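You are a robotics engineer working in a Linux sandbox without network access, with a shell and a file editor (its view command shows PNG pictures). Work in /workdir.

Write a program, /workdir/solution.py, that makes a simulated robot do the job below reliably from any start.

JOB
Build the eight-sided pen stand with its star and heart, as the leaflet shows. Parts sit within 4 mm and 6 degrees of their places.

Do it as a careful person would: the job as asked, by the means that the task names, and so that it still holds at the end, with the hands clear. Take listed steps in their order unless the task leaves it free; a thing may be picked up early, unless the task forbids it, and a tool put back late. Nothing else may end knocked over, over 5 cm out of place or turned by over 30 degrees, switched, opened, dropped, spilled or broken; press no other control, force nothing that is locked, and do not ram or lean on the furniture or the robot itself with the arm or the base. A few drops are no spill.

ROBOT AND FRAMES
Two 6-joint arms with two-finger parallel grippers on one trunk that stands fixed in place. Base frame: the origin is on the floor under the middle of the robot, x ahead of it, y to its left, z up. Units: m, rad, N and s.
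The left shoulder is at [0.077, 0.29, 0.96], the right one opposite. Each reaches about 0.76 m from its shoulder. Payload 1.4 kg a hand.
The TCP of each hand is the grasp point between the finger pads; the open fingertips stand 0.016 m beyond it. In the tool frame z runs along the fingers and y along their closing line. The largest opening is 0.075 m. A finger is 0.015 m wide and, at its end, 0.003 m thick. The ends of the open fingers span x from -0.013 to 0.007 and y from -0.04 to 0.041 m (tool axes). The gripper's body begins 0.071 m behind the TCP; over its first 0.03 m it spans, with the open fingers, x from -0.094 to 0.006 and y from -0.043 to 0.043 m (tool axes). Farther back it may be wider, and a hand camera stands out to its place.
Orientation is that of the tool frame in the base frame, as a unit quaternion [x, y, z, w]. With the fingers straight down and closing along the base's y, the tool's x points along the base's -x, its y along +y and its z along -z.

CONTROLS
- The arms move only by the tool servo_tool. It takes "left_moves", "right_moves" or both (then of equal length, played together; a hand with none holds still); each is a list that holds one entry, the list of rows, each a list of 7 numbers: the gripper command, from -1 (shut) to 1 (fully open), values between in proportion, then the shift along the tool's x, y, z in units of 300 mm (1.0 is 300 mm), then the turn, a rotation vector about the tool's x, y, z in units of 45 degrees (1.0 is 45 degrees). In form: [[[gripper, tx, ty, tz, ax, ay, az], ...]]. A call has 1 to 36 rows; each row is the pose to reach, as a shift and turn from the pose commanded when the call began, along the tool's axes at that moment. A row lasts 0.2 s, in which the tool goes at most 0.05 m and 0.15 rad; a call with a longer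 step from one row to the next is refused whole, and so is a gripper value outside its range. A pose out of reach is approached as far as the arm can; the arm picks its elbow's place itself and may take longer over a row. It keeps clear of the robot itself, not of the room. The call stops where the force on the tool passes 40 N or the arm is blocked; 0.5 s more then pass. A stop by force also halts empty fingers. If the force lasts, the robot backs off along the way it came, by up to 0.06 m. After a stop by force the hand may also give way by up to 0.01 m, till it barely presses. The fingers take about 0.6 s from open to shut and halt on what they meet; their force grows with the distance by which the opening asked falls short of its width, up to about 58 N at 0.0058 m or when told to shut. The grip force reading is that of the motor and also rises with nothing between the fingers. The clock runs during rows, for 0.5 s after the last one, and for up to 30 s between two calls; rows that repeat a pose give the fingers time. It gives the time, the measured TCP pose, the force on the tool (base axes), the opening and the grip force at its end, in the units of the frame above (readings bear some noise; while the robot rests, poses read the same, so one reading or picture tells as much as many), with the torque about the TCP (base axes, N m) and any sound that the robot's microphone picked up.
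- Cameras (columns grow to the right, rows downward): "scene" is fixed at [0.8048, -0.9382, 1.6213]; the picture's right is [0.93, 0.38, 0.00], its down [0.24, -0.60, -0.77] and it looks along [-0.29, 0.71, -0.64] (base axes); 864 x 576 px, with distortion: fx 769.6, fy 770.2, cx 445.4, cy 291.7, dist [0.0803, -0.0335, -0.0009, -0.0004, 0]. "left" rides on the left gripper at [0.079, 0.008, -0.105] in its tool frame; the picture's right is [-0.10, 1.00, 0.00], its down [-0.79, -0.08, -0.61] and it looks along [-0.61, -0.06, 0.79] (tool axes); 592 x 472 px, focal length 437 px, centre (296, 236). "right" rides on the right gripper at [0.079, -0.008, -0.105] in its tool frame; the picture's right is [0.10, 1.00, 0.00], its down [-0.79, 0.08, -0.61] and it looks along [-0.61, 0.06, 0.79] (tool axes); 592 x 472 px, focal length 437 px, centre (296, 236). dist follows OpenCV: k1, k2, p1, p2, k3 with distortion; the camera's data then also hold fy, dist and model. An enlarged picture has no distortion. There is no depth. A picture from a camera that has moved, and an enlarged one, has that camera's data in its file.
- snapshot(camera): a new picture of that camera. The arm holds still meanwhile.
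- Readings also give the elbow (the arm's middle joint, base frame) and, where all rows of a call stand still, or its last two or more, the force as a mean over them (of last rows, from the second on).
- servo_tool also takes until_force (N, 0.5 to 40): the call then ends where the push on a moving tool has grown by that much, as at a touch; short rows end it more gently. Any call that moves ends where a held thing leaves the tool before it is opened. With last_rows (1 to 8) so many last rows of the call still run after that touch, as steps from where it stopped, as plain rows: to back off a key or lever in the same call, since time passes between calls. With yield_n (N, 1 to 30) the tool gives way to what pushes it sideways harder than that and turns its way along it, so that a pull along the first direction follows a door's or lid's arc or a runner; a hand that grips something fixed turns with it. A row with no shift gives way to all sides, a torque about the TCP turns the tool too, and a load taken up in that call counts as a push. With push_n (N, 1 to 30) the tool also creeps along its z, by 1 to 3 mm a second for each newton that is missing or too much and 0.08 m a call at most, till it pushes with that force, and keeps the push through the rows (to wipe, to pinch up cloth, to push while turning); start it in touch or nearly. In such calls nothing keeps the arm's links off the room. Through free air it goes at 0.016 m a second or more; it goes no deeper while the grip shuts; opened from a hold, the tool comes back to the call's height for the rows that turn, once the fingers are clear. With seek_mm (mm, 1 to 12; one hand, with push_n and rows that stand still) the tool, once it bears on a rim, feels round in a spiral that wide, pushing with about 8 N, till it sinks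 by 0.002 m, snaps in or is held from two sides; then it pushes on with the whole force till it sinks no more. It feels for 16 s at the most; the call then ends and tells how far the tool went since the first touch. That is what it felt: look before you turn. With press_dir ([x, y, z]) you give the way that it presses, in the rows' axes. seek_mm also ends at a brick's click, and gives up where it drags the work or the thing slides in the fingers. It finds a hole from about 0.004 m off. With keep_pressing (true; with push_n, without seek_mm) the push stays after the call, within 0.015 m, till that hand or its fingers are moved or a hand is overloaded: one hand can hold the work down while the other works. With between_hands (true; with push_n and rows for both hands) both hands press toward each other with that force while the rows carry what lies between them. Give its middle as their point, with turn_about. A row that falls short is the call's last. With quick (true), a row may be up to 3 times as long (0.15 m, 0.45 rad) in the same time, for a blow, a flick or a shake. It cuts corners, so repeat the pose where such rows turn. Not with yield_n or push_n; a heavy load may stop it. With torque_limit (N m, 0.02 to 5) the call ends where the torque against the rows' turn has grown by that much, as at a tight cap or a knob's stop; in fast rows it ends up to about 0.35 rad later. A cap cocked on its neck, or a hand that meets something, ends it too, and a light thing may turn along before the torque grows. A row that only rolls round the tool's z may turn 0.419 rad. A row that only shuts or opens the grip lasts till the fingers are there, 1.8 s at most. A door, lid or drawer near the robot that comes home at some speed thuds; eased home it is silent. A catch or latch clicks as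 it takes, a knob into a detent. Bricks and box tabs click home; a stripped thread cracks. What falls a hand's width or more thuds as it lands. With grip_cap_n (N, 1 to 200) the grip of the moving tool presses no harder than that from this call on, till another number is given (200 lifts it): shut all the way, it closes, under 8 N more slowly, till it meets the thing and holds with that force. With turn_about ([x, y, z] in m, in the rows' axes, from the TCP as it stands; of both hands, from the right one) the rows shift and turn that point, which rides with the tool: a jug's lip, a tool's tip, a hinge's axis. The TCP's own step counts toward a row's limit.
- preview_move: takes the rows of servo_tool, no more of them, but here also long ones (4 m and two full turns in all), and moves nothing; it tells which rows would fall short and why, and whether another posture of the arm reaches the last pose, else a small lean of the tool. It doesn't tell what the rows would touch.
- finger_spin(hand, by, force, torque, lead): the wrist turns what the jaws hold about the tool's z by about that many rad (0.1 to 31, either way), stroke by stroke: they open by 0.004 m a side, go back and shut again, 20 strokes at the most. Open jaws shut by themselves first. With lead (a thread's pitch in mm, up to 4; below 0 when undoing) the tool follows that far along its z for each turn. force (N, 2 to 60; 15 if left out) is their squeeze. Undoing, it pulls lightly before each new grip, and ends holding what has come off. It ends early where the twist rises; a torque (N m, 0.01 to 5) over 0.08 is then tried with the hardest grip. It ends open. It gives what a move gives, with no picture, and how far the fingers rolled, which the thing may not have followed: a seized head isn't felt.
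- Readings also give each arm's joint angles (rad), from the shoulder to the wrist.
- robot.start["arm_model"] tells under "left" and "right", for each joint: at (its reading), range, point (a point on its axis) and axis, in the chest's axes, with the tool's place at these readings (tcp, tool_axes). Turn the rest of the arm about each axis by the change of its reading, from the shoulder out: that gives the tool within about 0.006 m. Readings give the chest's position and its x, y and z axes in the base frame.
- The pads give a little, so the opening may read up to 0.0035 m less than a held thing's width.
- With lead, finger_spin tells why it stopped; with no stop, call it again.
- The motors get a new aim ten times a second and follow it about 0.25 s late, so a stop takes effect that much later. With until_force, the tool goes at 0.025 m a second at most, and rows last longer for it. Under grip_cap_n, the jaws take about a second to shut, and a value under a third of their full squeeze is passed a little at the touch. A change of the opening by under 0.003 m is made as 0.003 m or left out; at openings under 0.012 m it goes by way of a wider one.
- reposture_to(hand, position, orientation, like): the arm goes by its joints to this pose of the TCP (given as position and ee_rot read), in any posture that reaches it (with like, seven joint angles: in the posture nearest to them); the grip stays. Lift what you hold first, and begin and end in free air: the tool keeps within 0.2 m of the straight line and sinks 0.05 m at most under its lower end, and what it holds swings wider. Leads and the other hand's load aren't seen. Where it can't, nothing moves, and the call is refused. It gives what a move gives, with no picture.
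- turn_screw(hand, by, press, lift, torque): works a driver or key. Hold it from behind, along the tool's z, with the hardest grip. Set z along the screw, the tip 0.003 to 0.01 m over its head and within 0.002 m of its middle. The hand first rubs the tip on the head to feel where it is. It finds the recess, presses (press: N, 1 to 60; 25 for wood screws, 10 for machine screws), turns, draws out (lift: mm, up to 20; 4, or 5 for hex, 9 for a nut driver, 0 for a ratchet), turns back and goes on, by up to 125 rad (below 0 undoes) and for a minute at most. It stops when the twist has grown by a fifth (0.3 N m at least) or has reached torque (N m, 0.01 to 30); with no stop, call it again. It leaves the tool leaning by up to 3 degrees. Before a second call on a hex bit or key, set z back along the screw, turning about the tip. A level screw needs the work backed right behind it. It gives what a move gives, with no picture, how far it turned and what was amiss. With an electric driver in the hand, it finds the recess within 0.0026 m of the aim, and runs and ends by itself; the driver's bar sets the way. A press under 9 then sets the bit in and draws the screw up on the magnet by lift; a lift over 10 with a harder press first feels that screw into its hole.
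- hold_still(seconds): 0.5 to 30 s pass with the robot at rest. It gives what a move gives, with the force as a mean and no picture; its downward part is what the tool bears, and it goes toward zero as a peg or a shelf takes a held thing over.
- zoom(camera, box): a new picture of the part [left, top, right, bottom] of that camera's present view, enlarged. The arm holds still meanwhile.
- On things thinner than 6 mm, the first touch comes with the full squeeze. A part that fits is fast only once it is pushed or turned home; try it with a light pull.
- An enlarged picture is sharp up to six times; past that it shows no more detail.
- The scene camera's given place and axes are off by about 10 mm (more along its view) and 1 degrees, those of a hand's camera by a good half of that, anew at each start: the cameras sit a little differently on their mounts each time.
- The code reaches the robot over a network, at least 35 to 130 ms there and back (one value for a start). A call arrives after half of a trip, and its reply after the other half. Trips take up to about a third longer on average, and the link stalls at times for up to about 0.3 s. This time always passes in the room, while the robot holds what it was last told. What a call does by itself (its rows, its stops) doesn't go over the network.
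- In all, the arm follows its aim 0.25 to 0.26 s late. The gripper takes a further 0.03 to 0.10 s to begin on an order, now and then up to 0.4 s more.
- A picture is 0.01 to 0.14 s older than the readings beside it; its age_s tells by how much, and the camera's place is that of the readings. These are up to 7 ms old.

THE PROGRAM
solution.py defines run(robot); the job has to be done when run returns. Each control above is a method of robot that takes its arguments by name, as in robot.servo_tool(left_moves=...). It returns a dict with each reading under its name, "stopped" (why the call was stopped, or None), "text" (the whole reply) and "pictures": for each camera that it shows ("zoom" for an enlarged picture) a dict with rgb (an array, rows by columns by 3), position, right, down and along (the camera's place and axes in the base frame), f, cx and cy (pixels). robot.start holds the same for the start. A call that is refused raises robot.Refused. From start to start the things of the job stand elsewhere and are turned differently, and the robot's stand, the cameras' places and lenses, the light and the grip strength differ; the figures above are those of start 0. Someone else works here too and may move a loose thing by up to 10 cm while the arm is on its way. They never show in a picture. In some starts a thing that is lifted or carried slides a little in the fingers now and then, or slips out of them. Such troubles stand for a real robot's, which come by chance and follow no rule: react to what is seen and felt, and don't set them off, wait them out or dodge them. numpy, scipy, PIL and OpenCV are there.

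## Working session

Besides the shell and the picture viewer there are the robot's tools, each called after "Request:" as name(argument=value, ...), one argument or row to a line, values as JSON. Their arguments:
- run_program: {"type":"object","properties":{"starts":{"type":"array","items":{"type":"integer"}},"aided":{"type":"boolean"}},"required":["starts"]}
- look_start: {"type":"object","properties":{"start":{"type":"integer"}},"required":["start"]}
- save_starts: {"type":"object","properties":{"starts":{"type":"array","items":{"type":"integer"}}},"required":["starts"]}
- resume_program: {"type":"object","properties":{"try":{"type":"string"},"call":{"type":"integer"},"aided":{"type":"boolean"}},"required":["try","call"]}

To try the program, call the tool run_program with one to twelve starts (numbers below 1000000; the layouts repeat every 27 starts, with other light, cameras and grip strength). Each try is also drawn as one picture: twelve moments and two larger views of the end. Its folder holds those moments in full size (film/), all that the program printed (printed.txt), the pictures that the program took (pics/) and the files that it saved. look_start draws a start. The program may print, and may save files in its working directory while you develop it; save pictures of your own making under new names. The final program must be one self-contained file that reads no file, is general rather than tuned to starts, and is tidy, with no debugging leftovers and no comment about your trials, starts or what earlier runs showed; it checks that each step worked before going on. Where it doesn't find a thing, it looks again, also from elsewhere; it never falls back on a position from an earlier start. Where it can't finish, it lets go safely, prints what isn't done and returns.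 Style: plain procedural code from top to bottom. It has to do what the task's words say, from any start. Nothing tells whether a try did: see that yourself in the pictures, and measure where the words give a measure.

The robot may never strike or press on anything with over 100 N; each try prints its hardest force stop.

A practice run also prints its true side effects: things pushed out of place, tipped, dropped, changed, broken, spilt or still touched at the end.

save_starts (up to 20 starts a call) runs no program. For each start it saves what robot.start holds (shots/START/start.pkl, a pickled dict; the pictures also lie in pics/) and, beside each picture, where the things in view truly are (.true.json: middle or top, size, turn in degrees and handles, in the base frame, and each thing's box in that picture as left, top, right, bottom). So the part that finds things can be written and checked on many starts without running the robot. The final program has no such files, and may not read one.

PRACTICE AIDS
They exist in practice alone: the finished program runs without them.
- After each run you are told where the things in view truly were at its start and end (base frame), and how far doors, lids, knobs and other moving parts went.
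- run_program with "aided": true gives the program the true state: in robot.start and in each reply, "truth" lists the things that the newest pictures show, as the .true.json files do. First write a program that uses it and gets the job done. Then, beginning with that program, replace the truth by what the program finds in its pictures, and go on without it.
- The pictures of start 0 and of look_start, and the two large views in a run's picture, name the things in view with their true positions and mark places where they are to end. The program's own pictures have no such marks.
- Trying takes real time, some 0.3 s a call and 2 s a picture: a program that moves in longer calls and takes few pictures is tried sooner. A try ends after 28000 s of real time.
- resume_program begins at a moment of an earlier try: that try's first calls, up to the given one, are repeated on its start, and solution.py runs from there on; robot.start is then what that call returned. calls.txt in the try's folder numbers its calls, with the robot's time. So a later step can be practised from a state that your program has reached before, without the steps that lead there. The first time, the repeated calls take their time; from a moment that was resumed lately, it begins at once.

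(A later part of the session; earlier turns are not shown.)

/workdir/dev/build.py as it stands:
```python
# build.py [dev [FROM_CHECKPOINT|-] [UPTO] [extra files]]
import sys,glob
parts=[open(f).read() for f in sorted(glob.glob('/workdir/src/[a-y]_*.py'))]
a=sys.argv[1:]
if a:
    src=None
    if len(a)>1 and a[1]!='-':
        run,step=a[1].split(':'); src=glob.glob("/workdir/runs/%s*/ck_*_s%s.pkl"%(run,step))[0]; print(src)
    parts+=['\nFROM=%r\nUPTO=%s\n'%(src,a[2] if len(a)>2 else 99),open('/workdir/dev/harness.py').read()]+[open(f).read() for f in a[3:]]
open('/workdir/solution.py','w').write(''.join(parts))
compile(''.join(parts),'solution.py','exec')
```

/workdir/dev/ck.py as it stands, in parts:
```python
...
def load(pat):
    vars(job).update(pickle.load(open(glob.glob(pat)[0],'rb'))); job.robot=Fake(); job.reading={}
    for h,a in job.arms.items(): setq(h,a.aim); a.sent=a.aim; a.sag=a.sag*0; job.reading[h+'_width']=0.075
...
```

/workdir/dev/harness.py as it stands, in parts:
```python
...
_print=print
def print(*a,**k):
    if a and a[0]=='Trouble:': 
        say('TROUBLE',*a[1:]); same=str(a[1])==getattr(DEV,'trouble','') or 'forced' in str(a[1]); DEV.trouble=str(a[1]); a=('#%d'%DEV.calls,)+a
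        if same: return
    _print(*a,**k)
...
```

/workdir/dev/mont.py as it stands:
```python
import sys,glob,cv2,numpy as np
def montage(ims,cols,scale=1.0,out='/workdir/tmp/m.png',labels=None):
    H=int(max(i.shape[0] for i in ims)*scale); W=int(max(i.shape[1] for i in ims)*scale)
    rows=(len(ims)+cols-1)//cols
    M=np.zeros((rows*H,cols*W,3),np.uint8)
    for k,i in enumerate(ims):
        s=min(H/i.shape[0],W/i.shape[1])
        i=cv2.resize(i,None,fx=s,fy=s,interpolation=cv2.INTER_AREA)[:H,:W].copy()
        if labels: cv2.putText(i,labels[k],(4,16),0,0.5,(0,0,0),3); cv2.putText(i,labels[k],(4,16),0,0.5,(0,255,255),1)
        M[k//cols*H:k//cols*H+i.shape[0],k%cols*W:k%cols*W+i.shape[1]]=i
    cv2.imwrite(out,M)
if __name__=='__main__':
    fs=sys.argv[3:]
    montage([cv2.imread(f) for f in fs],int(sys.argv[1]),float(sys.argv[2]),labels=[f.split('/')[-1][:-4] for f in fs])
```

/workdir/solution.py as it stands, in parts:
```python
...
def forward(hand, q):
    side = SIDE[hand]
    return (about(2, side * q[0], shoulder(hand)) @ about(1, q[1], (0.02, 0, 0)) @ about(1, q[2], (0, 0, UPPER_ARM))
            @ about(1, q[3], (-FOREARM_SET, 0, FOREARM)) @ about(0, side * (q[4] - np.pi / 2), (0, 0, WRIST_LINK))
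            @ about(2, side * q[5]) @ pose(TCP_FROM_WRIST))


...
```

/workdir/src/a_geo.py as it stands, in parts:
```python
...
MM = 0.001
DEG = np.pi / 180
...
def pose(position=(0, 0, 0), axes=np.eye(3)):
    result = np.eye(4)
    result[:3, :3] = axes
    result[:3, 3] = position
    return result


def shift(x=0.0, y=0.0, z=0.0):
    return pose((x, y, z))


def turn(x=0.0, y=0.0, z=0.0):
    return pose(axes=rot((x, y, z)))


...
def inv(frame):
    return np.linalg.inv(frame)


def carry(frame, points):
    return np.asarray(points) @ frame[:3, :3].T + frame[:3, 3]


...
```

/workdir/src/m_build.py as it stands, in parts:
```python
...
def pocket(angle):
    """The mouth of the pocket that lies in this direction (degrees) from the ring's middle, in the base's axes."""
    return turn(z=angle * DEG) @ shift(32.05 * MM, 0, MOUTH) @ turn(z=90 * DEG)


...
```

View /workdir/tmp/m.png

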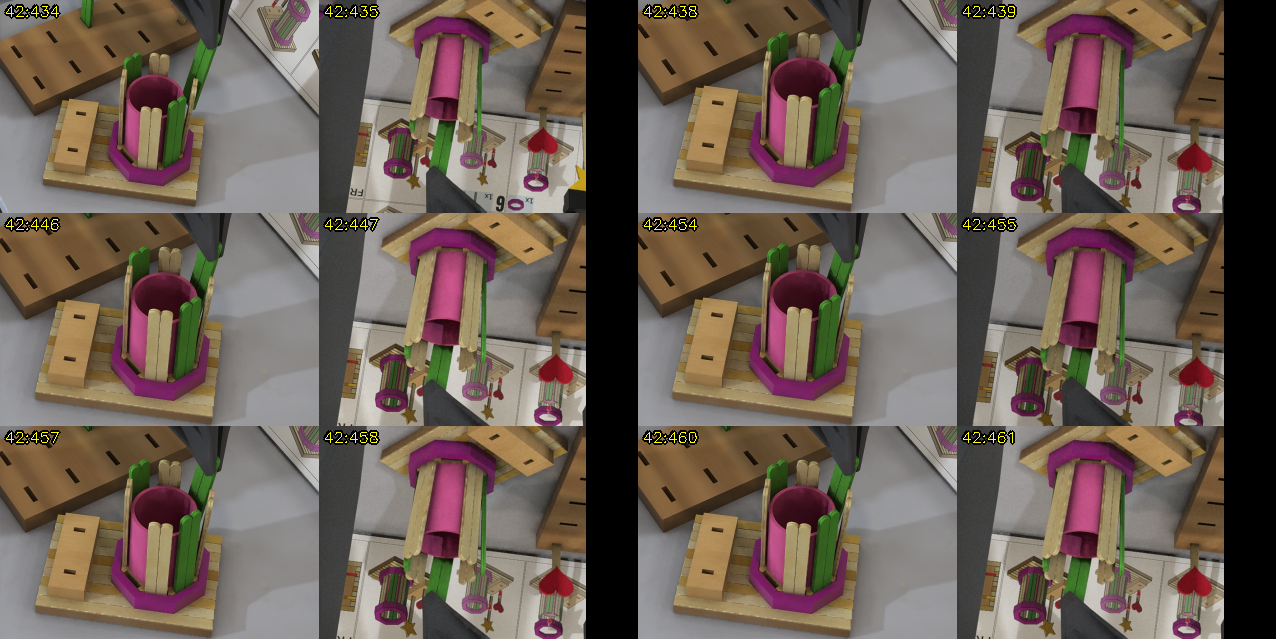

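```bash
cd /workdir && cat > tmp/exp242.py <<'E'

def run(robot):
    np.set_printoptions(precision=1,suppress=True)
    r=robot.snapshot(camera='scene')
    t=r['truth']; t=t.get('things',t) if isinstance(t,dict) else t
    base=[x for x in t if x['name']=='pen stand base'][0]
    B=pose(base['centre'])@turn(z=base['yaw']*DEG)@shift(0.026,0,-base['size'][2]/2)
    P=B@pocket(45)
    _print(base['centre'],base['yaw'])
    for x in t:
        if 'stave' in x['name'] and 'holder' not in x['name']:
            c=carry(inv(P),x['centre'])*1000
            if np.hypot(*c[:2])<30: _print(x['name'],c,{k:v for k,v in x.items() if k not in('name','box')})
    _print(r['left_position'] if 'left_position' in r else robot.start['left_position'],robot.start['left_ee_rot'],robot.start['left_width'])
E
python3 dev/build.py dev - 99 tmp/exp242.py
```

```text
(no output)
```

Request:
resume_program(
  try="053_start242",
  call=437,
  aided=true,
)

```text
start 242: the program ran to its end; ended at 726 s after 1 calls; force stops 0; side effects: ps stave1 is still touched; picture: runs/054_start242/film.png
truly, at the start (base frame, m): pen stand base middle [0.617, -0.052, 0.76], turned -48.0 degrees; card liner middle [0.62, -0.341, 0.776], turned 90.0 degrees; eight-sided rim middle [0.493, -0.133, 0.749], turned -75.0 degrees; card star middle [0.489, 0.114, 0.814], turned -40.0 degrees; card heart middle [0.534, 0.073, 0.784], turned -40.0 degrees; plain stave middle [0.37, -0.033, 0.803], turned -40.0 degrees; green stave middle [0.399, 0.003, 0.803], turned -40.0 degrees; plain stave middle [0.441, -0.032, 0.803], turned -40.0 degrees; green stave middle [0.411, -0.067, 0.803], turned -40.0 degrees; plain stave middle [0.47, 0.003, 0.803], turned -40.0 degrees; green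 stave middle [0.429, 0.038, 0.803], turned -40.0 degrees; plain stave middle [0.459, 0.073, 0.803], turned -40.0 degrees; green stave middle [0.5, 0.038, 0.803], turned -40.0 degrees; stave holder middle [0.448, 0.018, 0.75], turned -40.0 degrees
truly, at the end (base frame, m): pen stand base middle [0.522, -0.117, 0.76], turned 9.0 degrees; card liner middle [0.548, -0.113, 0.806], turned 77.0 degrees; eight-sided rim middle [0.628, -0.241, 0.749], turned -135.0 degrees; card star middle [0.49, 0.116, 0.814], turned -41.0 degrees; card heart middle [0.533, 0.074, 0.784], turned -41.0 degrees; plain stave middle [0.553, -0.147, 0.811], turned -171.0 degrees; green stave middle [0.571, -0.085, 0.834], turned -36.0 degrees; plain stave middle [0.582, -0.109, 0.811], turned -81.0 degrees; green stave middle [0.573, -0.132, 0.811], turned -126.0 degrees; plain stave middle [0.517, -0.118, 0.811], turned -81.0 degrees; green stave middle [0.428, 0.04, 0.803], turned -41.0 degrees; plain stave middle [0.543, -0.083, 0.811], turned -172.0 degrees; green stave middle [0.521, -0.094, 0.811], turned -126.0 degrees; stave holder middle [0.446, 0.02, 0.75], turned -41.0 degrees; pen stand leaflet middle [0.733, 0.106, 0.873], turned -44.0 degrees; roof half middle [0.831, -0.385, 0.755], turned -135.0 degrees
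[0.522, -0.117, 0.76] 9.0
green stave [-2.4 -4.3 64.9] {'centre': [0.571, -0.085, 0.834], 'size': [0.02, 0.004, 0.114], 'yaw': -36.0, 'tilt': 7, 'foot_top_z': [0.777, 0.892]}
plain stave [-25.5   8.7  41.9] {'centre': [0.582, -0.109, 0.811], 'size': [0.02, 0.004, 0.114], 'yaw': -81.0, 'tilt': 3, 'foot_top_z': [0.754, 0.868]}
plain stave [21.4 10.6 41.9] {'centre': [0.543, -0.083, 0.811], 'size': [0.02, 0.004, 0.114], 'yaw': -172.0, 'tilt': 0, 'foot_top_z': [0.754, 0.868]}
[0.5702, -0.0896, 0.8946] [0.236, 0.863, -0.182, 0.407] 0.0031
```

```bash
cd /workdir && cat > tmp/exp242.py <<'E'

def run(robot):
    np.set_printoptions(precision=1,suppress=True)
    S=SimpleNamespace(r=robot.start)
    def tell(tag):
        r=robot.zoom(camera='scene',box=[400,230,610,370])
        t=r['truth']; t=t.get('things',t) if isinstance(t,dict) else t
        base=[x for x in t if x['name']=='pen stand base'][0]
        B=pose(base['centre'])@turn(z=base['yaw']*DEG)@shift(0.026,0,-base['size'][2]/2)
        P=B@pocket(45); out=[]
        for x in t:
            if 'stave' in x['name'] and 'holder' not in x['name']:
                c=carry(inv(P),x['centre'])*1000
                if np.hypot(*c[:2])<30: out.append('%s %s t%d'%(x['name'][0],c,x['tilt']))
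        _print(tag,base['centre'][:2],*out,np.array(S.r['left_position'])*1000,S.r['left_ft_force'])
    def move(d):
        R=Rotation.from_quat(S.r['left_ee_rot']).as_matrix(); v=R.T@np.array(d)*MM/0.3
        S.r=robot.servo_tool(left_moves=[[[-1,*(v*k/3),0,0,0] for k in (1,2,3)]])
    for k in range(5): move((0,0,-5)); tell('down')
    h=np.array([np.cos(-36*DEG),np.sin(-36*DEG),0])
    for k in range(4): move(h*3); tell('push')
    for k in range(2): move((0,0,-5)); tell('down')
    robot.snapshot(camera='left'); robot.snapshot(camera='right')
E
python3 dev/build.py dev - 99 tmp/exp242.py
```

```text
(no output)
```

Request:
resume_program(
  try="053_start242",
  call=437,
  aided=true,
)

```text
start 242: the program ran to its end; ended at 740 s after 24 calls; force stops 0; side effects: ps stave1 is still touched; picture: runs/055_start242/film.png
truly, at the start (base frame, m): pen stand base middle [0.617, -0.052, 0.76], turned -48.0 degrees; card liner middle [0.62, -0.341, 0.776], turned 90.0 degrees; eight-sided rim middle [0.493, -0.133, 0.749], turned -75.0 degrees; card star middle [0.489, 0.114, 0.814], turned -40.0 degrees; card heart middle [0.534, 0.073, 0.784], turned -40.0 degrees; plain stave middle [0.37, -0.033, 0.803], turned -40.0 degrees; green stave middle [0.399, 0.003, 0.803], turned -40.0 degrees; plain stave middle [0.441, -0.032, 0.803], turned -40.0 degrees; green stave middle [0.411, -0.067, 0.803], turned -40.0 degrees; plain stave middle [0.47, 0.003, 0.803], turned -40.0 degrees; green stave middle [0.429, 0.038, 0.803], turned -40.0 degrees; plain stave middle [0.459, 0.073, 0.803], turned -40.0 degrees; green stave middle [0.5, 0.038, 0.803], turned -40.0 degrees; stave holder middle [0.448, 0.018, 0.75], turned -40.0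 degrees
truly, at the end (base frame, m): pen stand base middle [0.523, -0.118, 0.76], turned 9.0 degrees; card liner middle [0.548, -0.113, 0.806], turned 77.0 degrees; eight-sided rim middle [0.628, -0.241, 0.749], turned -135.0 degrees; card star middle [0.49, 0.116, 0.814], turned -41.0 degrees; card heart middle [0.533, 0.074, 0.784], turned -41.0 degrees; plain stave middle [0.553, -0.147, 0.811], turned -171.0 degrees; green stave middle [0.578, -0.091, 0.827], turned -36.0 degrees; plain stave middle [0.582, -0.11, 0.811], turned -82.0 degrees; green stave middle [0.574, -0.133, 0.811], turned -126.0 degrees; plain stave middle [0.517, -0.118, 0.811], turned -81.0 degrees; green stave middle [0.428, 0.04, 0.803], turned -41.0 degrees; plain stave middle [0.543, -0.083, 0.811], turned -172.0 degrees; green stave middle [0.521, -0.094, 0.811], turned -126.0 degrees; stave holder middle [0.446, 0.02, 0.75], turned -41.0 degrees; pen stand leaflet middle [0.733, 0.106, 0.873], turned -44.0 degrees; roof half middle [0.831, -0.385, 0.755], turned -135.0 degrees
down [0.522, -0.117] g [-3.  -3.4 65.9] t7 p [-25.5   8.7  41.9] t3 p [21.4 10.6 41.9] t0 [570.7 -90.3 894.4] [4.7, -2.2, 0.3]
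down [0.522, -0.117] g [-3.6 -2.6 62.9] t6 p [-25.5   8.7  41.9] t3 p [21.4 10.6 41.9] t0 [570.4 -90.9 892.2] [1.8, -1.5, 0.6]
down [0.522, -0.117] g [-4.4 -3.2 61.9] t6 p [-25.5   8.7  41.9] t3 p [21.4 10.6 41.9] t0 [571.  -91.5 890.8] [2.0, -0.6, 0.6]
down [0.522, -0.117] g [-5.8 -3.  59.9] t6 p [-25.5   8.7  41.9] t3 p [21.4 10.6 41.9] t0 [570.9 -91.8 888.2] [2.1, -1.6, 0.6]
down [0.522, -0.117] g [-5.8 -3.  57.9] t6 p [-25.5   8.7  41.9] t3 p [21.4 10.6 41.9] t0 [570.9 -92.2 886.4] [1.7, -1.1, 2.6]
push [0.522, -0.117] g [-5.8 -3.  57.9] t6 p [-25.5   8.7  41.9] t3 p [21.4 10.6 41.9] t0 [570.9 -92.1 886. ] [-5.2, 4.2, 0.1]
push [0.522, -0.118] g [-5.8 -3.  57.9] t6 p [-24.9   7.9  41.9] t3 p [22.   9.8 41.9] t0 [572.3 -92.4 885.6] [-8.6, 7.7, -1.1]
push [0.522, -0.118] g [-6.6 -3.6 57.9] t7 p [-24.9   7.9  41.9] t3 p [22.   9.8 41.9] t0 [573.1 -92.9 885.7] [-9.0, 7.3, 1.2]
push [0.523, -0.118] g [-5.8 -3.  57.9] t7 p [-24.1   8.5  41.9] t3 p [22.8 10.4 41.9] t0 [573.9 -93.9 886. ] [-6.2, 5.3, 2.5]
down [0.523, -0.118] g [-10.2  -3.7  57.9] t6 p [-24.6   9.3  41.9] t3 p [22.8 10.4 41.9] t0 [576.3 -95.8 885.9] [-5.4, 4.3, 1.9]
down [0.523, -0.118] g [-10.2  -3.7  57.9] t6 p [-24.6   9.3  41.9] t3 p [22.8 10.4 41.9] t0 [576.4 -96.1 885.9] [-3.0, 2.7, 4.0]
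```

```bash
cd /workdir && python3 - <<'E'
s=open('tmp/exp242.py').read()
s=s[:s.index("    for k in range(5)")]+"    tell('here')\n"
open('tmp/exp242.py','w').write(s)
E
python3 dev/build.py dev - 99 tmp/exp242.py
```

```text
(no output)
```

Request:
resume_program(
  try="053_start242",
  call=440,
  aided=true,
)

```text
start 242: the program ran to its end; ended at 728 s after 1 calls; force stops 0; side effects: ps stave1 is still touched; picture: runs/056_start242/film.png
truly, at the start (base frame, m): pen stand base middle [0.617, -0.052, 0.76], turned -48.0 degrees; card liner middle [0.62, -0.341, 0.776], turned 90.0 degrees; eight-sided rim middle [0.493, -0.133, 0.749], turned -75.0 degrees; card star middle [0.489, 0.114, 0.814], turned -40.0 degrees; card heart middle [0.534, 0.073, 0.784], turned -40.0 degrees; plain stave middle [0.37, -0.033, 0.803], turned -40.0 degrees; green stave middle [0.399, 0.003, 0.803], turned -40.0 degrees; plain stave middle [0.441, -0.032, 0.803], turned -40.0 degrees; green stave middle [0.411, -0.067, 0.803], turned -40.0 degrees; plain stave middle [0.47, 0.003, 0.803], turned -40.0 degrees; green stave middle [0.429, 0.038, 0.803], turned -40.0 degrees; plain stave middle [0.459, 0.073, 0.803], turned -40.0 degrees; green stave middle [0.5, 0.038, 0.803], turned -40.0 degrees; stave holder middle [0.448, 0.018, 0.75], turned -40.0 degrees
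truly, at the end (base frame, m): pen stand base middle [0.522, -0.117, 0.76], turned 9.0 degrees; card liner middle [0.548, -0.113, 0.806], turned 77.0 degrees; eight-sided rim middle [0.628, -0.241, 0.749], turned -135.0 degrees; card star middle [0.49, 0.116, 0.814], turned -41.0 degrees; card heart middle [0.533, 0.074, 0.784], turned -41.0 degrees; plain stave middle [0.553, -0.147, 0.811], turned -171.0 degrees; green stave middle [0.57, -0.086, 0.826], turned -36.0 degrees; plain stave middle [0.582, -0.109, 0.811], turned -81.0 degrees; green stave middle [0.573, -0.132, 0.811], turned -126.0 degrees; plain stave middle [0.517, -0.118, 0.811], turned -81.0 degrees; green stave middle [0.428, 0.04, 0.803], turned -41.0 degrees; plain stave middle [0.543, -0.083, 0.811], turned -172.0 degrees; green stave middle [0.521, -0.094, 0.811], turned -126.0 degrees; stave holder middle [0.446, 0.02, 0.75], turned -41.0 degrees; pen stand leaflet middle [0.733, 0.106, 0.873], turned -44.0 degrees; roof half middle [0.831, -0.385, 0.755], turned -135.0 degrees
here [0.522, -0.117] g [-2.2 -2.9 56.9] t7 p [-25.5   8.7  41.9] t3 p [21.4 10.6 41.9] t0 [569.8 -90.6 884.9] [-1.8, 1.5, 0.3]
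```

Request:
resume_program(
  try="053_start242",
  call=443,
  aided=true,
)

```text
start 242: the program ran to its end; ended at 733 s after 1 calls; force stops 0; side effects: ps stave1 is still touched; picture: runs/057_start242/film.png
truly, at the start (base frame, m): pen stand base middle [0.617, -0.052, 0.76], turned -48.0 degrees; card liner middle [0.62, -0.341, 0.776], turned 90.0 degrees; eight-sided rim middle [0.493, -0.133, 0.749], turned -75.0 degrees; card star middle [0.489, 0.114, 0.814], turned -40.0 degrees; card heart middle [0.534, 0.073, 0.784], turned -40.0 degrees; plain stave middle [0.37, -0.033, 0.803], turned -40.0 degrees; green stave middle [0.399, 0.003, 0.803], turned -40.0 degrees; plain stave middle [0.441, -0.032, 0.803], turned -40.0 degrees; green stave middle [0.411, -0.067, 0.803], turned -40.0 degrees; plain stave middle [0.47, 0.003, 0.803], turned -40.0 degrees; green stave middle [0.429, 0.038, 0.803], turned -40.0 degrees; plain stave middle [0.459, 0.073, 0.803], turned -40.0 degrees; green stave middle [0.5, 0.038, 0.803], turned -40.0 degrees; stave holder middle [0.448, 0.018, 0.75], turned -40.0 degrees
truly, at the end (base frame, m): pen stand base middle [0.523, -0.118, 0.76], turned 9.0 degrees; card liner middle [0.547, -0.114, 0.806], turned 78.0 degrees; eight-sided rim middle [0.628, -0.241, 0.749], turned -135.0 degrees; card star middle [0.49, 0.116, 0.814], turned -41.0 degrees; card heart middle [0.533, 0.074, 0.784], turned -41.0 degrees; plain stave middle [0.553, -0.147, 0.811], turned -171.0 degrees; green stave middle [0.571, -0.089, 0.846], turned -36.0 degrees; plain stave middle [0.582, -0.109, 0.811], turned -81.0 degrees; green stave middle [0.574, -0.132, 0.811], turned -126.0 degrees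; plain stave middle [0.517, -0.118, 0.811], turned -81.0 degrees; green stave middle [0.428, 0.04, 0.803], turned -41.0 degrees; plain stave middle [0.543, -0.083, 0.811], turned -172.0 degrees; green stave middle [0.521, -0.094, 0.811], turned -126.0 degrees; stave holder middle [0.446, 0.02, 0.75], turned -41.0 degrees; pen stand leaflet middle [0.733, 0.106, 0.873], turned -44.0 degrees; roof half middle [0.831, -0.385, 0.755], turned -135.0 degrees
here [0.523, -0.118] g [-3.4 -1.2 76.9] t6 p [-24.1   8.5  41.9] t3 p [22.8 10.4 41.9] t0 [571.7 -90.2 905.8] [-4.2, 2.6, -1.8]
```

```bash
cd /workdir && python3 dev/build.py dev - 99
```

```text
(no output)
```

Request:
run_program(
  starts=[242,251],
  aided=true,
)

```text
start 242: the program ran to its end; ended at 962 s after 606 calls; force stops 0; side effects: none; picture: runs/058_start242/film.png
truly, at the start (base frame, m): pen stand base middle [0.617, -0.052, 0.76], turned -48.0 degrees; card liner middle [0.62, -0.341, 0.776], turned 90.0 degrees; eight-sided rim middle [0.493, -0.133, 0.749], turned -75.0 degrees; card star middle [0.489, 0.114, 0.814], turned -40.0 degrees; card heart middle [0.534, 0.073, 0.784], turned -40.0 degrees; plain stave middle [0.37, -0.033, 0.803], turned -40.0 degrees; green stave middle [0.399, 0.003, 0.803], turned -40.0 degrees; plain stave middle [0.441, -0.032, 0.803], turned -40.0 degrees; green stave middle [0.411, -0.067, 0.803], turned -40.0 degrees; plain stave middle [0.47, 0.003, 0.803], turned -40.0 degrees; green stave middle [0.429, 0.038, 0.803], turned -40.0 degrees; plain stave middle [0.459, 0.073, 0.803], turned -40.0 degrees; green stave middle [0.5, 0.038, 0.803], turned -40.0 degrees; stave holder middle [0.448, 0.018, 0.75], turned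 -40.0 degrees
truly, at the end (base frame, m): pen stand base middle [0.525, -0.115, 0.76], turned 9.0 degrees; card liner middle [0.551, -0.112, 0.806], turned 77.0 degrees; eight-sided rim middle [0.552, -0.111, 0.866], turned -126.0 degrees; card star middle [0.47, -0.1, 0.822], turned 9.0 degrees; card heart middle [0.478, -0.147, 0.792], turned 8.0 degrees; plain stave middle [0.556, -0.142, 0.811], turned -170.0 degrees; green stave middle [0.569, -0.087, 0.811], turned -35.0 degrees; plain stave middle [0.581, -0.106, 0.811], turned -81.0 degrees; green stave middle [0.576, -0.13, 0.811], turned -126.0 degrees; plain stave middle [0.52, -0.116, 0.811], turned -80.0 degrees; green stave middle [0.533, -0.137, 0.811], turned -35.0 degrees; plain stave middle [0.546, -0.081, 0.811], turned -170.0 degrees; green stave middle [0.525, -0.093, 0.811], turned -126.0 degrees; stave holder middle [0.445, 0.02, 0.75], turned -41.0 degrees
#606 FINAL 12 parts; off: []
#606 end 1153s

start 251: the program ran to its end; ended at 860 s after 509 calls; force stops 0; side effects: none; picture: runs/058_start251/film.png
truly, at the start (base frame, m): pen stand base middle [0.579, -0.061, 0.76], turned 48.0 degrees; card liner middle [0.737, -0.282, 0.776], turned -29.0 degrees; eight-sided rim middle [0.697, -0.127, 0.749], turned -52.0 degrees; card star middle [0.455, 0.109, 0.814], turned -44.0 degrees; card heart middle [0.497, 0.067, 0.784], turned -44.0 degrees; plain stave middle [0.326, -0.029, 0.803], turned -44.0 degrees; green stave middle [0.358, 0.004, 0.803], turned -44.0 degrees; plain stave middle [0.397, -0.033, 0.803], turned -44.0 degrees; green stave middle [0.365, -0.067, 0.803], turned -44.0 degrees; plain stave middle [0.429, 0.0, 0.803], turned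 -44.0 degrees; green stave middle [0.39, 0.037, 0.803], turned -44.0 degrees; plain stave middle [0.422, 0.07, 0.803], turned -44.0 degrees; green stave middle [0.461, 0.033, 0.803], turned -44.0 degrees; stave holder middle [0.408, 0.017, 0.75], turned -44.0 degrees
truly, at the end (base frame, m): pen stand base middle [0.501, -0.1, 0.76], turned 7.0 degrees; card liner middle [0.526, -0.097, 0.806], turned -48.0 degrees; eight-sided rim middle [0.527, -0.096, 0.866], turned -84.0 degrees; card star middle [0.446, -0.082, 0.822], turned 7.0 degrees; card heart middle [0.452, -0.13, 0.792], turned 7.0 degrees; plain stave middle [0.531, -0.127, 0.811], turned -172.0 degrees; green stave middle [0.545, -0.073, 0.811], turned -37.0 degrees; plain stave middle [0.556, -0.093, 0.811], turned -82.0 degrees; green stave middle [0.551, -0.116, 0.811], turned -128.0 degrees; plain stave middle [0.495, -0.1, 0.811], turned -83.0 degrees; green stave middle [0.507, -0.121, 0.811], turned -37.0 degrees; plain stave middle [0.522, -0.065, 0.811], turned -173.0 degrees; green stave middle [0.501, -0.077, 0.811], turned -128.0 degrees; stave holder middle [0.406, 0.018, 0.75], turned -44.0 degrees
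#509 FINAL 12 parts; off: []
#509 end 990s
```

```bash
cd /workdir && cp final_v2.py solution.py && awk '/set stave 7/,/set stave 8/' runs/058_start242/log.txt | cut -c1-150 | grep -v "refit\|TRUTH"; python3 - <<'E'
exec(open('dev/lib.py').read())
np.set_printoptions(precision=1,suppress=True)
L=pickle.load(open('runs/058_start242/log.pkl','rb'))
import glob
lo=int(glob.glob('runs/058_start242/ck_*_s9.pkl')[0].split('_')[-2]); hi=int(glob.glob('runs/058_start242/ck_*_s10.pkl')[0].split('_')[-2])
for e in L:
    if lo<=e['n']<=hi and e['hand']=='left' and e['load']:
        print(e['n'],e['by'][-2:],len(e['path']),'aim',forward('left',e['aim'])[:3,3]*1000,'cmd',forward('left',e['path'][-1])[:3,3]*1000,'is',forward('left',e['q'])[:3,3]*1000,'sag',e['sag']*1000)
E
```

```text
#330 ===== 9 set stave 7 614s
#334 SLIDE stave 7 23
#340   pinch stave 7  tilt 35 off 74 width 0.0031 (1.2 -0.1 0.8 | -0.2 0.0 -0.3)
#345   slid (-1.7 2.1 0.0 | -0.0 0.0 3.3)
#355   pinch stave 5  tilt 55 off -1 width 0.0031 (2.2 0.8 0.4 | -0.3 0.5 -0.1)
#360   measure  [93.  92.6 80.1] change (-1.9 -2.7 -0.3 | 0.1 0.7 -0.3) err [-0.3  0.3 -1.7] at (-5.3 18.9 17.8 | -4.2 5.9 -0.5)
#364   measure  [94.3 93.1 54.9] change (0.1 0.8 -0.0 | 0.0 -0.2 -0.0) err [-0.6  0.7  0.4] at (-3.6 0.5 6.8 | -4.4 5.1 -0.0)
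#364     offset [-3.6  0.5  6.8] F [ 4.3 -1.9 -0.4]
#364     offset [-3.6  0.5  6.8] F [ 4.3 -1.9 -0.4]
#367   measure  [94.3 93.3 68.4] change (-0.1 -0.2 0.0 | -0.0 0.0 -0.0) err [-0.2  0.5 -0. ] at (-3.4 -1.1 7.3 | -4.4 5.1 -0.0)
#367     offset [-3.4 -1.1  7.3] F [-0.9  0.6 -2.2]
#367     offset [-3.4 -1.1  7.3] F [-0.9  0.6 -2.2]
#368     offset [-1.5  1.2 -0.3] F [ 0.9 -0.7  1.3]
#368     offset [-1.5  1.2 -0.3] F [ 0.9 -0.7  1.3]
#369     offset [ 1.   0.2 -1.1] F [-5.4  3.5 -0.1]
#369     offset [ 1.   0.2 -1.1] F [-5.4  3.5 -0.1]
#369     offset [ 1.   0.2 -1.1] F [-5.4  3.5 -0.1]
#370     offset [ 1.6 -0.  -0.5] F [ 2.6 -2.1  3.9]
#375   measure  [93.4 93.2 61.3] change (-0.1 0.4 0.0 | 0.0 0.1 -0.0) err [-0.4  0.3 -1.7] at (-2.6 0.6 8.8 | -4.3 4.9 0.1)
#375     offset [-2.6  0.6  8.8] F [ 2.7 -1.3  1.7]
#375     offset [-2.6  0.6  8.8] F [ 2.7 -1.3  1.7]
#378   measure  [94.7 93.5 63.2] change (0.6 0.4 -0.0 | 0.0 -0.2 -0.0) err [-0.4  0.8 -1.2] at (-3.1 -1.9 7.2 | -4.6 5.0 -0.3)
#378     offset [-3.1 -1.9  7.2] F [0.2 0.3 0.5]
#378     offset [-3.1 -1.9  7.2] F [0.2 0.3 0.5]
#381   measure  [93.4 92.6 67.9] change (-0.1 -3.0 0.0 | -0.0 0.1 -0.0) err [-0.   0.4 -1.2] at (-4.3 -0.4 8.2 | -4.4 5.4 0.3)
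#381     offset [-4.3 -0.4  8.2] F [-3.9  2.8 -0.8]
#381     offset [-4.3 -0.4  8.2] F [-3.9  2.8 -0.8]
#382     offset [-2.9 -0.4 -1.5] F [-4.4  2.7  1.2]
#382     offset [-2.9 -0.4 -1.5] F [-4.4  2.7  1.2]
#383     offset [ 2.1 -2.1 -0.4] F [-6.6  4.9  0.9]
#383     offset [ 2.1 -2.1 -0.4] F [-6.6  4.9  0.9]
#383     offset [ 2.1 -2.1 -0.4] F [-6.6  4.9  0.9]
#384     offset [ 2.  -2.1 -0.2] F [ 5.5 -3.   2.6]
#389   measure  [94.3 93.8 60.8] change (-0.2 2.0 -0.0 | 0.0 -0.2 -0.0) err [-0.7  0.1 -1.3] at (-2.5 0.5 9.2 | -4.2 4.7 0.0)
#389     offset [-2.5  0.5  9.2] F [0.9 0.1 2. ]
#389     offset [-2.5  0.5  9.2] F [0.9 0.1 2. ]
#392   measure  [93.6 95.1 68.2] change (0.1 0.7 0.0 | 0.0 0.1 -0.0) err [-1.   0.4 -1.4] at (-3.1 -1.8 10.1 | -4.6 5.2 -0.1)
#392     offset [-3.1 -1.8 10.1] F [-6.5  4.9 -0.9]
#392     offset [-3.1 -1.8 10.1] F [-6.5  4.9 -0.9]
#393     offset [-1.4 -1.3  0.1] F [ 0.4 -0.4  2.4]
#393     offset [-1.4 -1.3  0.1] F [ 0.4 -0.4  2.4]
#394     offset [ 3.1 -1.   0. ] F [-0.4  1.1  0.8]
#394     offset [ 3.1 -1.   0. ] F [-0.4  1.1  0.8]
#394     offset [ 3.1 -1.   0. ] F [-0.4  1.1  0.8]
#395     offset [ 2.8 -0.7  0.1] F [ 2.2 -0.6  3.5]
#400   measure  [93.  92.9 59. ] change (-0.9 -0.1 0.0 | -0.0 0.4 -0.0) err [ 0.6  0.4 -1.9] at (-2.1 -0.2 10.4 | -4.7 4.9 0.0)
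#400     offset [-2.1 -0.2 10.4] F [-0.2  0.4  1.1]
#400     offset [-2.1 -0.2 10.4] F [-0.2  0.4  1.1]
#401     offset [-2.   0.1 -1.5] F [ 0.5 -0.7  1.5]
#401     offset [-2.   0.1 -1.5] F [ 0.5 -0.7  1.5]
#402     offset [ 0.8  0.4 -1. ] F [-2.6  2.3  2. ]
#402     offset [ 0.8  0.4 -1. ] F [-2.6  2.3  2. ]
#402     offset [ 0.8  0.4 -1. ] F [-2.6  2.3  2. ]
#403     offset [ 1.2  0.4 -1.1] F [0.9 0.3 3. ]
#408   measure  [94.1 91.7 58.4] change (0.2 -0.2 0.0 | -0.0 0.1 -0.0) err [-0.4  0.3 -1. ] at (-3.0 0.1 7.4 | -4.5 5.0 0.2)
#408     offset [-3.   0.1  7.4] F [0.3 1.2 1. ]
#408     offset [-3.   0.1  7.4] F [0.3 1.2 1. ]
#409     offset [-3.  -0.8 -1.6] F [-4.9  2.9  1.1]
#409     offset [-3.  -0.8 -1.6] F [-4.9  2.9  1.1]
#410     offset [ 1.3  0.1 -1. ] F [-0.3  0.3  0.9]
#410     offset [ 1.3  0.1 -1. ] F [-0.3  0.3  0.9]
#410     offset [ 1.3  0.1 -1. ] F [-0.3  0.3  0.9]
#411     offset [ 1.2 -0.2 -1. ] F [ 0.4 -0.1  2.2]
#416   measure  [94.3 93.6 69. ] change (0.2 -0.2 -0.0 | -0.0 -0.3 -0.0) err [ 0.9  1.4 -1.6] at (-3.3 -1.5 7.6 | -4.5 4.6 0.0)
#416     offset [-3.3 -1.5  7.6] F [-4.2  3.1  1.2]
#416     offset [-3.3 -1.5  7.6] F [-4.2  3.1  1.2]
#419   measure  [94.3 94.8 75. ] change (-0.1 -0.1 0.0 | -0.0 0.1 -0.0) err [ 1.2  1.2 -1.2] at (-3.5 -1.5 8.0 | -4.4 5.2 0.0)
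#419     offset [-3.5 -1.5  8. ] F [-3.5  2.7 -1. ]
#419     offset [-3.5 -1.5  8. ] F [-3.5  2.7 -1. ]
#422   measure  [94.3 92.5 60.4] change (-1.4 0.9 0.0 | 0.0 0.3 -0.0) err [0.6 1.9 1.9] at (-2.3 -0.9 10.1 | -4.5 5.1 -0.0)
#422     offset [-2.3 -0.9 10.1] F [ 5.9 -4.6  0.3]
#422     offset [-2.3 -0.9 10.1] F [ 5.9 -4.6  0.3]
#423     offset [-0.1 -1.6  0.2] F [ 1.2 -0.2  2.6]
#423     offset [-0.1 -1.6  0.2] F [ 1.2 -0.2  2.6]
#424     offset [ 3.4 -1.3 -0.2] F [-8.1  5.8  0.2]
#424     offset [ 3.4 -1.3 -0.2] F [-8.1  5.8  0.2]
#424     offset [ 3.4 -1.3 -0.2] F [-8.1  5.8  0.2]
#425     offset [ 4.1 -1.3  0.9] F [ 2.3 -0.6  2.1]
#430   measure  [94.3 93.7 59. ] change (1.0 -0.6 -0.0 | -0.0 -0.0 -0.0) err [ 0.8  0.2 -1.5] at (-2.0 2.1 8.8 | -4.5 4.8 0.1)
#430     offset [-2.   2.1  8.8] F [-5.   3.5  0.4]
#430     offset [-2.   2.1  8.8] F [-5.   3.5  0.4]
#431     offset [-1.8  0.7 -1.3] F [-1.1  1.8  1.5]
#431     offset [-1.8  0.7 -1.3] F [-1.1  1.8  1.5]
#432     offset [ 0.3  0.4 -4.2] F [-5.1  5.   0.2]
#432     offset [ 0.3  0.4 -4.2] F [-5.1  5.   0.2]
#432     offset [ 0.3  0.4 -4.2] F [-5.1  5.   0.2]
#432     offset [ 0.3  0.4 -4.2] F [-5.1  5.   0.2]
#432     offset [ 0.3  0.4 -4.2] F [-5.1  5.   0.2]
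#432     offset [ 0.3  0.4 -4.2] F [-5.1  5.   0.2]
#433     offset [ 1.   0.4 -8.7] F [ 2.4 -1.1  2.5]
#435   measure  [93.8 96.5 53.8] change (0.1 0.1 -0.0 | 0.0 -0.1 -0.0) err [ 0.6 -0.4 -0.7] at (0.8 0.4 -8.7 | -0.3 -0.3 0.7)
#435     offset [0.8 0.4 7.3] F [ 2.4 -1.1  2.5]
#438   measure  [94.9 94.6 55. ] change (0.4 1.0 -0.0 | 0.0 -0.2 -0.0) err [ 0.   0.2 -2.7] at (0.8 0.1 -10.7 | -0.4 -0.4 0.2)
#438     offset [0.8 0.1 5.3] F [-5.7  6.1  4.3]
#441   measure  [93.3 93.7 63.3] change (-0.4 -0.4 0.0 | -0.0 0.1 -0.0) err [-0.2  0.5 -2. ] at (0.5 0.7 -10.0 | -0.2 -0.4 0.4)
#441     offset [0.5 0.7 6. ] F [-2.7  1.   5.1]
#444   measure  [93.8 94.1 51.2] change (0.2 0.2 -0.0 | 0.0 -0.1 -0.0) err [ 0.3  0.1 -2. ] at (0.9 0.3 -10.0 | -0.1 -0.2 0.2)
#444     offset [0.9 0.3 6. ] F [-5.9  5.1  2.8]
#447   measure  [93.3 93.9 47.6] change (0.0 0.2 -0.0 | 0.0 -0.1 -0.0) err [ 0.3  0.  -2.3] at (1.0 0.1 -10.3 | -0.1 -0.3 -0.1)
#447     offset [1.  0.1 5.7] F [-2.4  1.6  4.7]
#451   confirm stave 5 [94.5 93.7 93.8] (0.1 0.2 0.2 | -2.2 0.3 -0.2) err [-0.2  0.7 -0.9]
#451 ===== 10 set stave 8 848s
356 ['step_through', 'play'] 8 aim [391.3  -1.2 902.7] cmd [395.6  -1.6 914.6] is [393.1  -0.5 905.5] sag [ 0.3 -3.2 -2.  -1.8  0.1  0.4]
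357 ['travel', 'play'] 28 aim [588.5 -61.1 912.6] cmd [588.  -61.9 902.5] is [588.8 -63.2 913.4] sag [ 0.3 -3.2 -2.  -1.8  0.1  0.4]
358 ['step_through', 'play'] 4 aim [582.6 -69.3 906.6] cmd [581.5 -70.8 896.5] is [582.2 -69.9 903.5] sag [ 0.3 -3.2 -2.  -1.8  0.1  0.4]
361 ['step_through', 'play'] 3 aim [575.6 -80.  899.8] cmd [575.  -81.8 897.2] is [575.  -79.1 894. ] sag [ 0.3 -3.2 -2.  -1.8  0.1  0.4]
362 ['step_through', 'play'] 4 aim [571.5 -85.7 894.8] cmd [571.8 -88.3 905.2] is [571.3 -85.7 892.8] sag [ 0.3 -3.2 -2.  -1.8  0.1  0.4]
365 ['step_through', 'play'] 3 aim [571.2 -86.5 894.8] cmd [571.7 -89.9 910.6] is [570.6 -86.9 893.3] sag [ 0.3 -3.2 -2.  -1.8  0.1  0.4]
368 ['step_through', 'play'] 5 aim [571.9 -86.8 883.8] cmd [572.  -85.6 873.8] is [573.1 -85.6 885.7] sag [ 0.3 -3.2 -2.  -1.8  0.1  0.4]
369 ['step_through', 'play'] 4 aim [574.1 -89.  881.9] cmd [577.4 -92.9 881.5] is [574.2 -88.2 885. ] sag [ 0.3 -3.2 -2.  -1.8  0.1  0.4]
370 ['step_through', 'play'] 5 aim [570.7 -88.3 878.9] cmd [571.4 -90.6 889.9] is [571.5 -87.8 885.9] sag [ 0.3 -3.2 -2.  -1.8  0.1  0.4]
371 ['step_through', 'play'] 5 aim [571.3 -86.3 896.8] cmd [573.2 -86.3 907.7] is [574.  -86.3 905.3] sag [ 0.3 -3.2 -2.  -1.8  0.1  0.4]
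372 ['step_through', 'play'] 3 aim [575.5 -80.6 899.8] cmd [577.8 -80.4 915.7] is [578.2 -81.1 914.1] sag [ 0.3 -3.2 -2.  -1.8  0.1  0.4]
373 ['step_through', 'play'] 11 aim [571.3 -86.3 894.8] cmd [570.  -87.6 884.7] is [571.8 -86.3 894.8] sag [ 0.3 -3.2 -2.  -1.8  0.1  0.4]
376 ['step_through', 'play'] 3 aim [571.2 -86.7 894.8] cmd [567.4 -89.3 886. ] is [570.  -88.  893.2] sag [ 0.3 -3.2 -2.  -1.8  0.1  0.4]
379 ['step_through', 'play'] 3 aim [570.8 -86.9 894.9] cmd [571.8 -84.5 895. ] is [571.9 -84.5 894. ] sag [ 0.3 -3.2 -2.  -1.8  0.1  0.4]
382 ['step_through', 'play'] 6 aim [573.1 -85.1 883.6] cmd [573.4 -83.5 873.6] is [573.3 -84.8 884.2] sag [ 0.3 -3.2 -2.  -1.8  0.1  0.4]
383 ['step_through', 'play'] 4 aim [575.3 -87.3 881.7] cmd [578.7 -91.1 881.4] is [574.9 -88.7 885.5] sag [ 0.3 -3.2 -2.  -1.8  0.1  0.4]
384 ['step_through', 'play'] 5 aim [571.9 -86.6 878.7] cmd [572.6 -88.8 889.8] is [571.7 -87.7 886. ] sag [ 0.3 -3.2 -2.  -1.8  0.1  0.4]
385 ['step_through', 'play'] 5 aim [572.5 -84.6 896.7] cmd [574.3 -84.6 906.9] is [573.7 -84.7 904.2] sag [ 0.3 -3.2 -2.  -1.8  0.1  0.4]
386 ['step_through', 'play'] 3 aim [576.1 -79.6 899.6] cmd [578.4 -79.5 914.8] is [577.5 -81.  909.6] sag [ 0.3 -3.2 -2.  -1.8  0.1  0.4]
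387 ['step_through', 'play'] 9 aim [571.9 -85.4 894.7] cmd [570.5 -86.7 884.5] is [572.  -86.  895.2] sag [ 0.3 -3.2 -2.  -1.8  0.1  0.4]
390 ['step_through', 'play'] 3 aim [571.3 -87.3 894.8] cmd [568.4 -90.3 889.2] is [570.6 -88.  896.1] sag [ 0.3 -3.2 -2.  -1.8  0.1  0.4]
393 ['step_through', 'play'] 7 aim [571.1 -88.2 883.8] cmd [569.3 -89.6 873.7] is [571.7 -88.5 886.2] sag [ 0.3 -3.2 -2.  -1.8  0.1  0.4]
394 ['step_through', 'play'] 4 aim [573.3 -90.4 881.9] cmd [576.4 -94.6 881.6] is [574.  -91.1 886.3] sag [ 0.3 -3.2 -2.  -1.8  0.1  0.4]
395 ['step_through', 'play'] 5 aim [569.9 -89.7 878.9] cmd [570.6 -91.9 890. ] is [571.  -89.9 886.6] sag [ 0.3 -3.2 -2.  -1.8  0.1  0.4]
396 ['step_through', 'play'] 5 aim [570.5 -87.6 896.9] cmd [572.3 -87.6 906.5] is [572.6 -87.5 907.6] sag [ 0.3 -3.2 -2.  -1.8  0.1  0.4]
397 ['step_through', 'play'] 3 aim [575.9 -80.3 899.8] cmd [578.1 -80.1 913.6] is [577.2 -81.7 912.6] sag [ 0.3 -3.2 -2.  -1.8  0.1  0.4]
398 ['step_through', 'play'] 10 aim [571.8 -86.1 894.9] cmd [569.  -89.1 884.8] is [572.5 -87.1 896.4] sag [ 0.3 -3.2 -2.  -1.8  0.1  0.4]
401 ['step_through', 'play'] 7 aim [572.7 -86.8 883.8] cmd [571.1 -87.8 873.6] is [572.5 -87.7 884.5] sag [ 0.3 -3.2 -2.  -1.8  0.1  0.4]
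402 ['step_through', 'play'] 4 aim [574.8 -89.  881.9] cmd [578.  -93.1 881.5] is [574.5 -88.7 885.1] sag [ 0.3 -3.2 -2.  -1.8  0.1  0.4]
403 ['step_through', 'play'] 5 aim [571.5 -88.3 878.9] cmd [572.1 -90.6 890. ] is [571.4 -88.2 885.3] sag [ 0.3 -3.2 -2.  -1.8  0.1  0.4]
404 ['step_through', 'play'] 5 aim [572.1 -86.3 896.8] cmd [573.9 -86.3 907.9] is [574.5 -86.2 907.8] sag [ 0.3 -3.2 -2.  -1.8  0.1  0.4]
405 ['step_through', 'play'] 3 aim [575.7 -81.4 899.8] cmd [578.  -81.3 916.1] is [577.3 -82.9 913.4] sag [ 0.3 -3.2 -2.  -1.8  0.1  0.4]
406 ['step_through', 'play'] 10 aim [571.5 -87.1 894.8] cmd [570.1 -88.4 884.7] is [571.8 -86.5 893.4] sag [ 0.3 -3.2 -2.  -1.8  0.1  0.4]
409 ['step_through', 'play'] 5 aim [572.  -87.3 883.8] cmd [569.5 -89.5 873.7] is [571.6 -87.4 884.3] sag [ 0.3 -3.2 -2.  -1.8  0.1  0.4]
410 ['step_through', 'play'] 4 aim [574.2 -89.5 881.9] cmd [577.4 -93.6 881.6] is [574.6 -89.3 885.1] sag [ 0.3 -3.2 -2.  -1.8  0.1  0.4]
411 ['step_through', 'play'] 5 aim [570.8 -88.8 878.9] cmd [571.5 -91.  890. ] is [571.5 -88.1 885.3] sag [ 0.3 -3.2 -2.  -1.8  0.1  0.4]
412 ['step_through', 'play'] 5 aim [571.4 -86.8 896.8] cmd [573.4 -86.9 908.7] is [574.5 -87.6 905.6] sag [ 0.3 -3.2 -2.  -1.8  0.1  0.4]
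413 ['step_through', 'play'] 3 aim [574.4 -82.7 899.8] cmd [576.8 -82.6 916.2] is [575.7 -82.9 906.9] sag [ 0.3 -3.2 -2.  -1.8  0.1  0.4]
414 ['step_through', 'play'] 8 aim [570.2 -88.4 894.9] cmd [568.9 -89.6 884.7] is [570.4 -87.3 893.6] sag [ 0.3 -3.2 -2.  -1.8  0.1  0.4]
417 ['step_through', 'play'] 3 aim [570.6 -88.6 894.8] cmd [569.5 -90.1 890. ] is [570.9 -87.8 894. ] sag [ 0.3 -3.2 -2.  -1.8  0.1  0.4]
420 ['step_through', 'play'] 3 aim [570.5 -88.4 894.8] cmd [569.5 -90.7 894.1] is [572.1 -88.9 896.1] sag [ 0.3 -3.2 -2.  -1.8  0.1  0.4]
423 ['step_through', 'play'] 7 aim [571.1 -90.  883.8] cmd [569.6 -91.2 873.7] is [572.7 -90.5 886.3] sag [ 0.3 -3.2 -2.  -1.8  0.1  0.4]
424 ['step_through', 'play'] 4 aim [573.3 -92.3 881.9] cmd [576.4 -96.5 881.6] is [574.8 -92.1 886. ] sag [ 0.3 -3.2 -2.  -1.8  0.1  0.4]
425 ['step_through', 'play'] 5 aim [569.9 -91.6 878.9] cmd [570.6 -93.8 890. ] is [572.  -91.4 887.4] sag [ 0.3 -3.2 -2.  -1.8  0.1  0.4]
426 ['step_through', 'play'] 5 aim [570.5 -89.5 896.8] cmd [572.5 -89.7 909.2] is [571.7 -88.7 904.1] sag [ 0.3 -3.2 -2.  -1.8  0.1  0.4]
427 ['step_through', 'play'] 3 aim [577.2 -80.6 899.8] cmd [579.5 -80.5 915.9] is [578.4 -80.9 910.2] sag [ 0.3 -3.2 -2.  -1.8  0.1  0.4]
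428 ['step_through', 'play'] 9 aim [573.  -86.3 894.8] cmd [571.6 -87.6 884.7] is [573.5 -85.3 894.8] sag [ 0.3 -3.2 -2.  -1.8  0.1  0.4]
431 ['step_through', 'play'] 6 aim [573.3 -85.8 883.8] cmd [571.2 -87.6 873.7] is [573.2 -86.9 884.7] sag [ 0.3 -3.2 -2.  -1.8  0.1  0.4]
432 ['step_through', 'play'] 4 aim [575.5 -88.  881.9] cmd [578.6 -92.2 881.6] is [574.6 -88.8 881.8] sag [ 0.3 -3.2 -2.  -1.8  0.1  0.4]
433 ['step_through', 'play'] 14 aim [562.  -90.1 869.6] cmd [562.5 -92.3 880.8] is [562.9 -89.6 878. ] sag [ 0.3 -3.2 -2.  -1.8  0.1  0.4]
436 ['step_through', 'play'] 4 aim [562.3 -90.4 870.2] cmd [558.9 -92.6 860.3] is [562.2 -90.5 876. ] sag [ 0.3 -3.2 -2.  -1.8  0.1  0.4]
439 ['step_through', 'play'] 3 aim [561.7 -91.2 870.2] cmd [561.6 -93.6 864.6] is [562.6 -90.1 876.7] sag [ 0.3 -3.2 -2.  -1.8  0.1  0.4]
442 ['step_through', 'play'] 4 aim [562.3 -91.  870.2] cmd [563.8 -97.2 870.3] is [562.7 -91.  876.7] sag [ 0.3 -3.2 -2.  -1.8  0.1  0.4]
445 ['step_through', 'play'] 4 aim [562.1 -91.2 870.2] cmd [558.7 -93.5 860.3] is [562.6 -91.4 876.4] sag [ 0.3 -3.2 -2.  -1.8  0.1  0.4]
```

```bash
cd /workdir && cat > tmp/ins.py <<'E'
exec(open('dev/lib.py').read())
import glob,re,collections
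np.set_printoptions(precision=1,suppress=True)
rows=[];counts=collections.Counter()
for d in sorted(sum((glob.glob('runs/%s_start*'%r) for r in sys.argv[1:]),[])):
    if not os.path.exists(d+'/log.pkl'): continue
    L={e['n']:e for e in pickle.load(open(d+'/log.pkl','rb'))}
    off={};step={};cur=None;meas=set()
    for l in open(d+'/log.txt'):
        m=re.match(r'#(\d+) ===== (\d+)',l)
        if m: cur=int(m[2])
        m=re.match(r'#(\d+) +offset \[(.*?)\]',l)
        if m: off[int(m[1])]=np.array(m[2].split(),float); step[int(m[1])]=cur
    seq=[n for n in sorted(off) if n in L and L[n]['hand']=='left' and 'insert' in L[n]['by'] and 'seat_load' not in L[n]['by']]
    land=collections.Counter()
    for n in seq:
        if 'nudge' in L[n]['by']:
            land[step[n]]+=1
            ch=[n]
            while ch[-1]+1 in seq and 'nudge' not in L[ch[-1]+1]['by']: ch.append(ch[-1]+1)
            press=[(forward('left',L[k]['q'])-forward('left',L[k]['path'][-1]))[2,3]*1000 for k in ch]
            rows.append((step[n],off[n],press,min(off[k][2] for k in ch)<-4,[off[k][2] for k in ch]))
    for s,c in land.items(): counts[('stave' if s<11 else 'orn',min(c,6))]+=1
print(sorted(counts.items()))
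for kind in ('stave','orn'):
    R=[r for r in rows if (r[0]<11)==(kind=='stave') and len(r[2])>1]
    print(kind,len(R),np.mean([r[3] for r in R]))
    for lo,hi in ((-20,2),(2,4),(4,6),(6,9),(9,12),(12,30)):
        S=[r for r in R if lo<=r[2][1]<hi and r[4][1]>-3]
        if S: print('  not in after first push, press',lo,hi,len(S),'%.2f'%np.mean([r[3] for r in S]))
    for lo,hi in ((-9,-1.8),(-1.8,-1),(-1,-0.4),(-0.4,0.2),(0.2,0.8),(0.8,9)):
        S=[r for r in R if lo<=r[1][2]<hi]
        if S: print('  landing z',lo,hi,len(S),'%.2f'%np.mean([r[3] for r in S]))
for s in range(3,11):
    R=[r for r in rows if r[0]==s]; print(s,len(R),'%.2f'%np.mean([r[3] for r in R]),'press',np.array([np.mean([r[2][k] for r in R if len(r[2])>k]) for k in (0,1)]),'last when failed %.1f'%np.mean([r[2][-1] for r in R if not r[3]] or [0]))
E
sed -i '1a import os' tmp/ins.py; python3 tmp/ins.py 040 043 048 049 058
```

```text
[(('orn', 1), 56), (('orn', 2), 17), (('orn', 3), 3), (('stave', 1), 265), (('stave', 2), 31), (('stave', 3), 2), (('stave', 4), 1), (('stave', 6), 5)]
stave 397 0.7732997481108312
  not in after first push, press -20 2 33 0.09
  not in after first push, press 2 4 22 0.18
  not in after first push, press 4 6 22 0.18
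  not in after first push, press 6 9 33 0.64
  not in after first push, press 9 12 38 0.76
  not in after first push, press 12 30 22 0.86
  landing z -9 -1.8 105 0.99
  landing z -1.8 -1 89 0.92
  landing z -1 -0.4 59 0.83
  landing z -0.4 0.2 47 0.74
  landing z 0.2 0.8 30 0.53
  landing z 0.8 9 67 0.31
orn 99 0.7878787878787878
  not in after first push, press -20 2 61 0.77
  not in after first push, press 4 6 5 0.80
  not in after first push, press 6 9 7 1.00
  not in after first push, press 9 12 11 0.55
  not in after first push, press 12 30 5 0.80
  landing z -9 -1.8 11 0.82
  landing z -1.8 -1 29 0.90
  landing z -1 -0.4 23 0.78
  landing z -0.4 0.2 10 0.70
  landing z 0.2 0.8 11 0.82
  landing z 0.8 9 15 0.60
3 40 0.95 press [6.1 3.8] last when failed -1.5
4 40 0.95 press [3.2 5.5] last when failed -3.5
5 45 0.87 press [6.1 5.5] last when failed -0.9
6 41 0.93 press [2.4 4.8] last when failed -1.3
7 56 0.68 press [6.1 3.6] last when failed -2.8
8 50 0.76 press [1.2 2.6] last when failed -4.4
9 64 0.62 press [10.2  4.2] last when failed -4.1
10 61 0.62 press [4.2 3.8] last when failed -4.3
```

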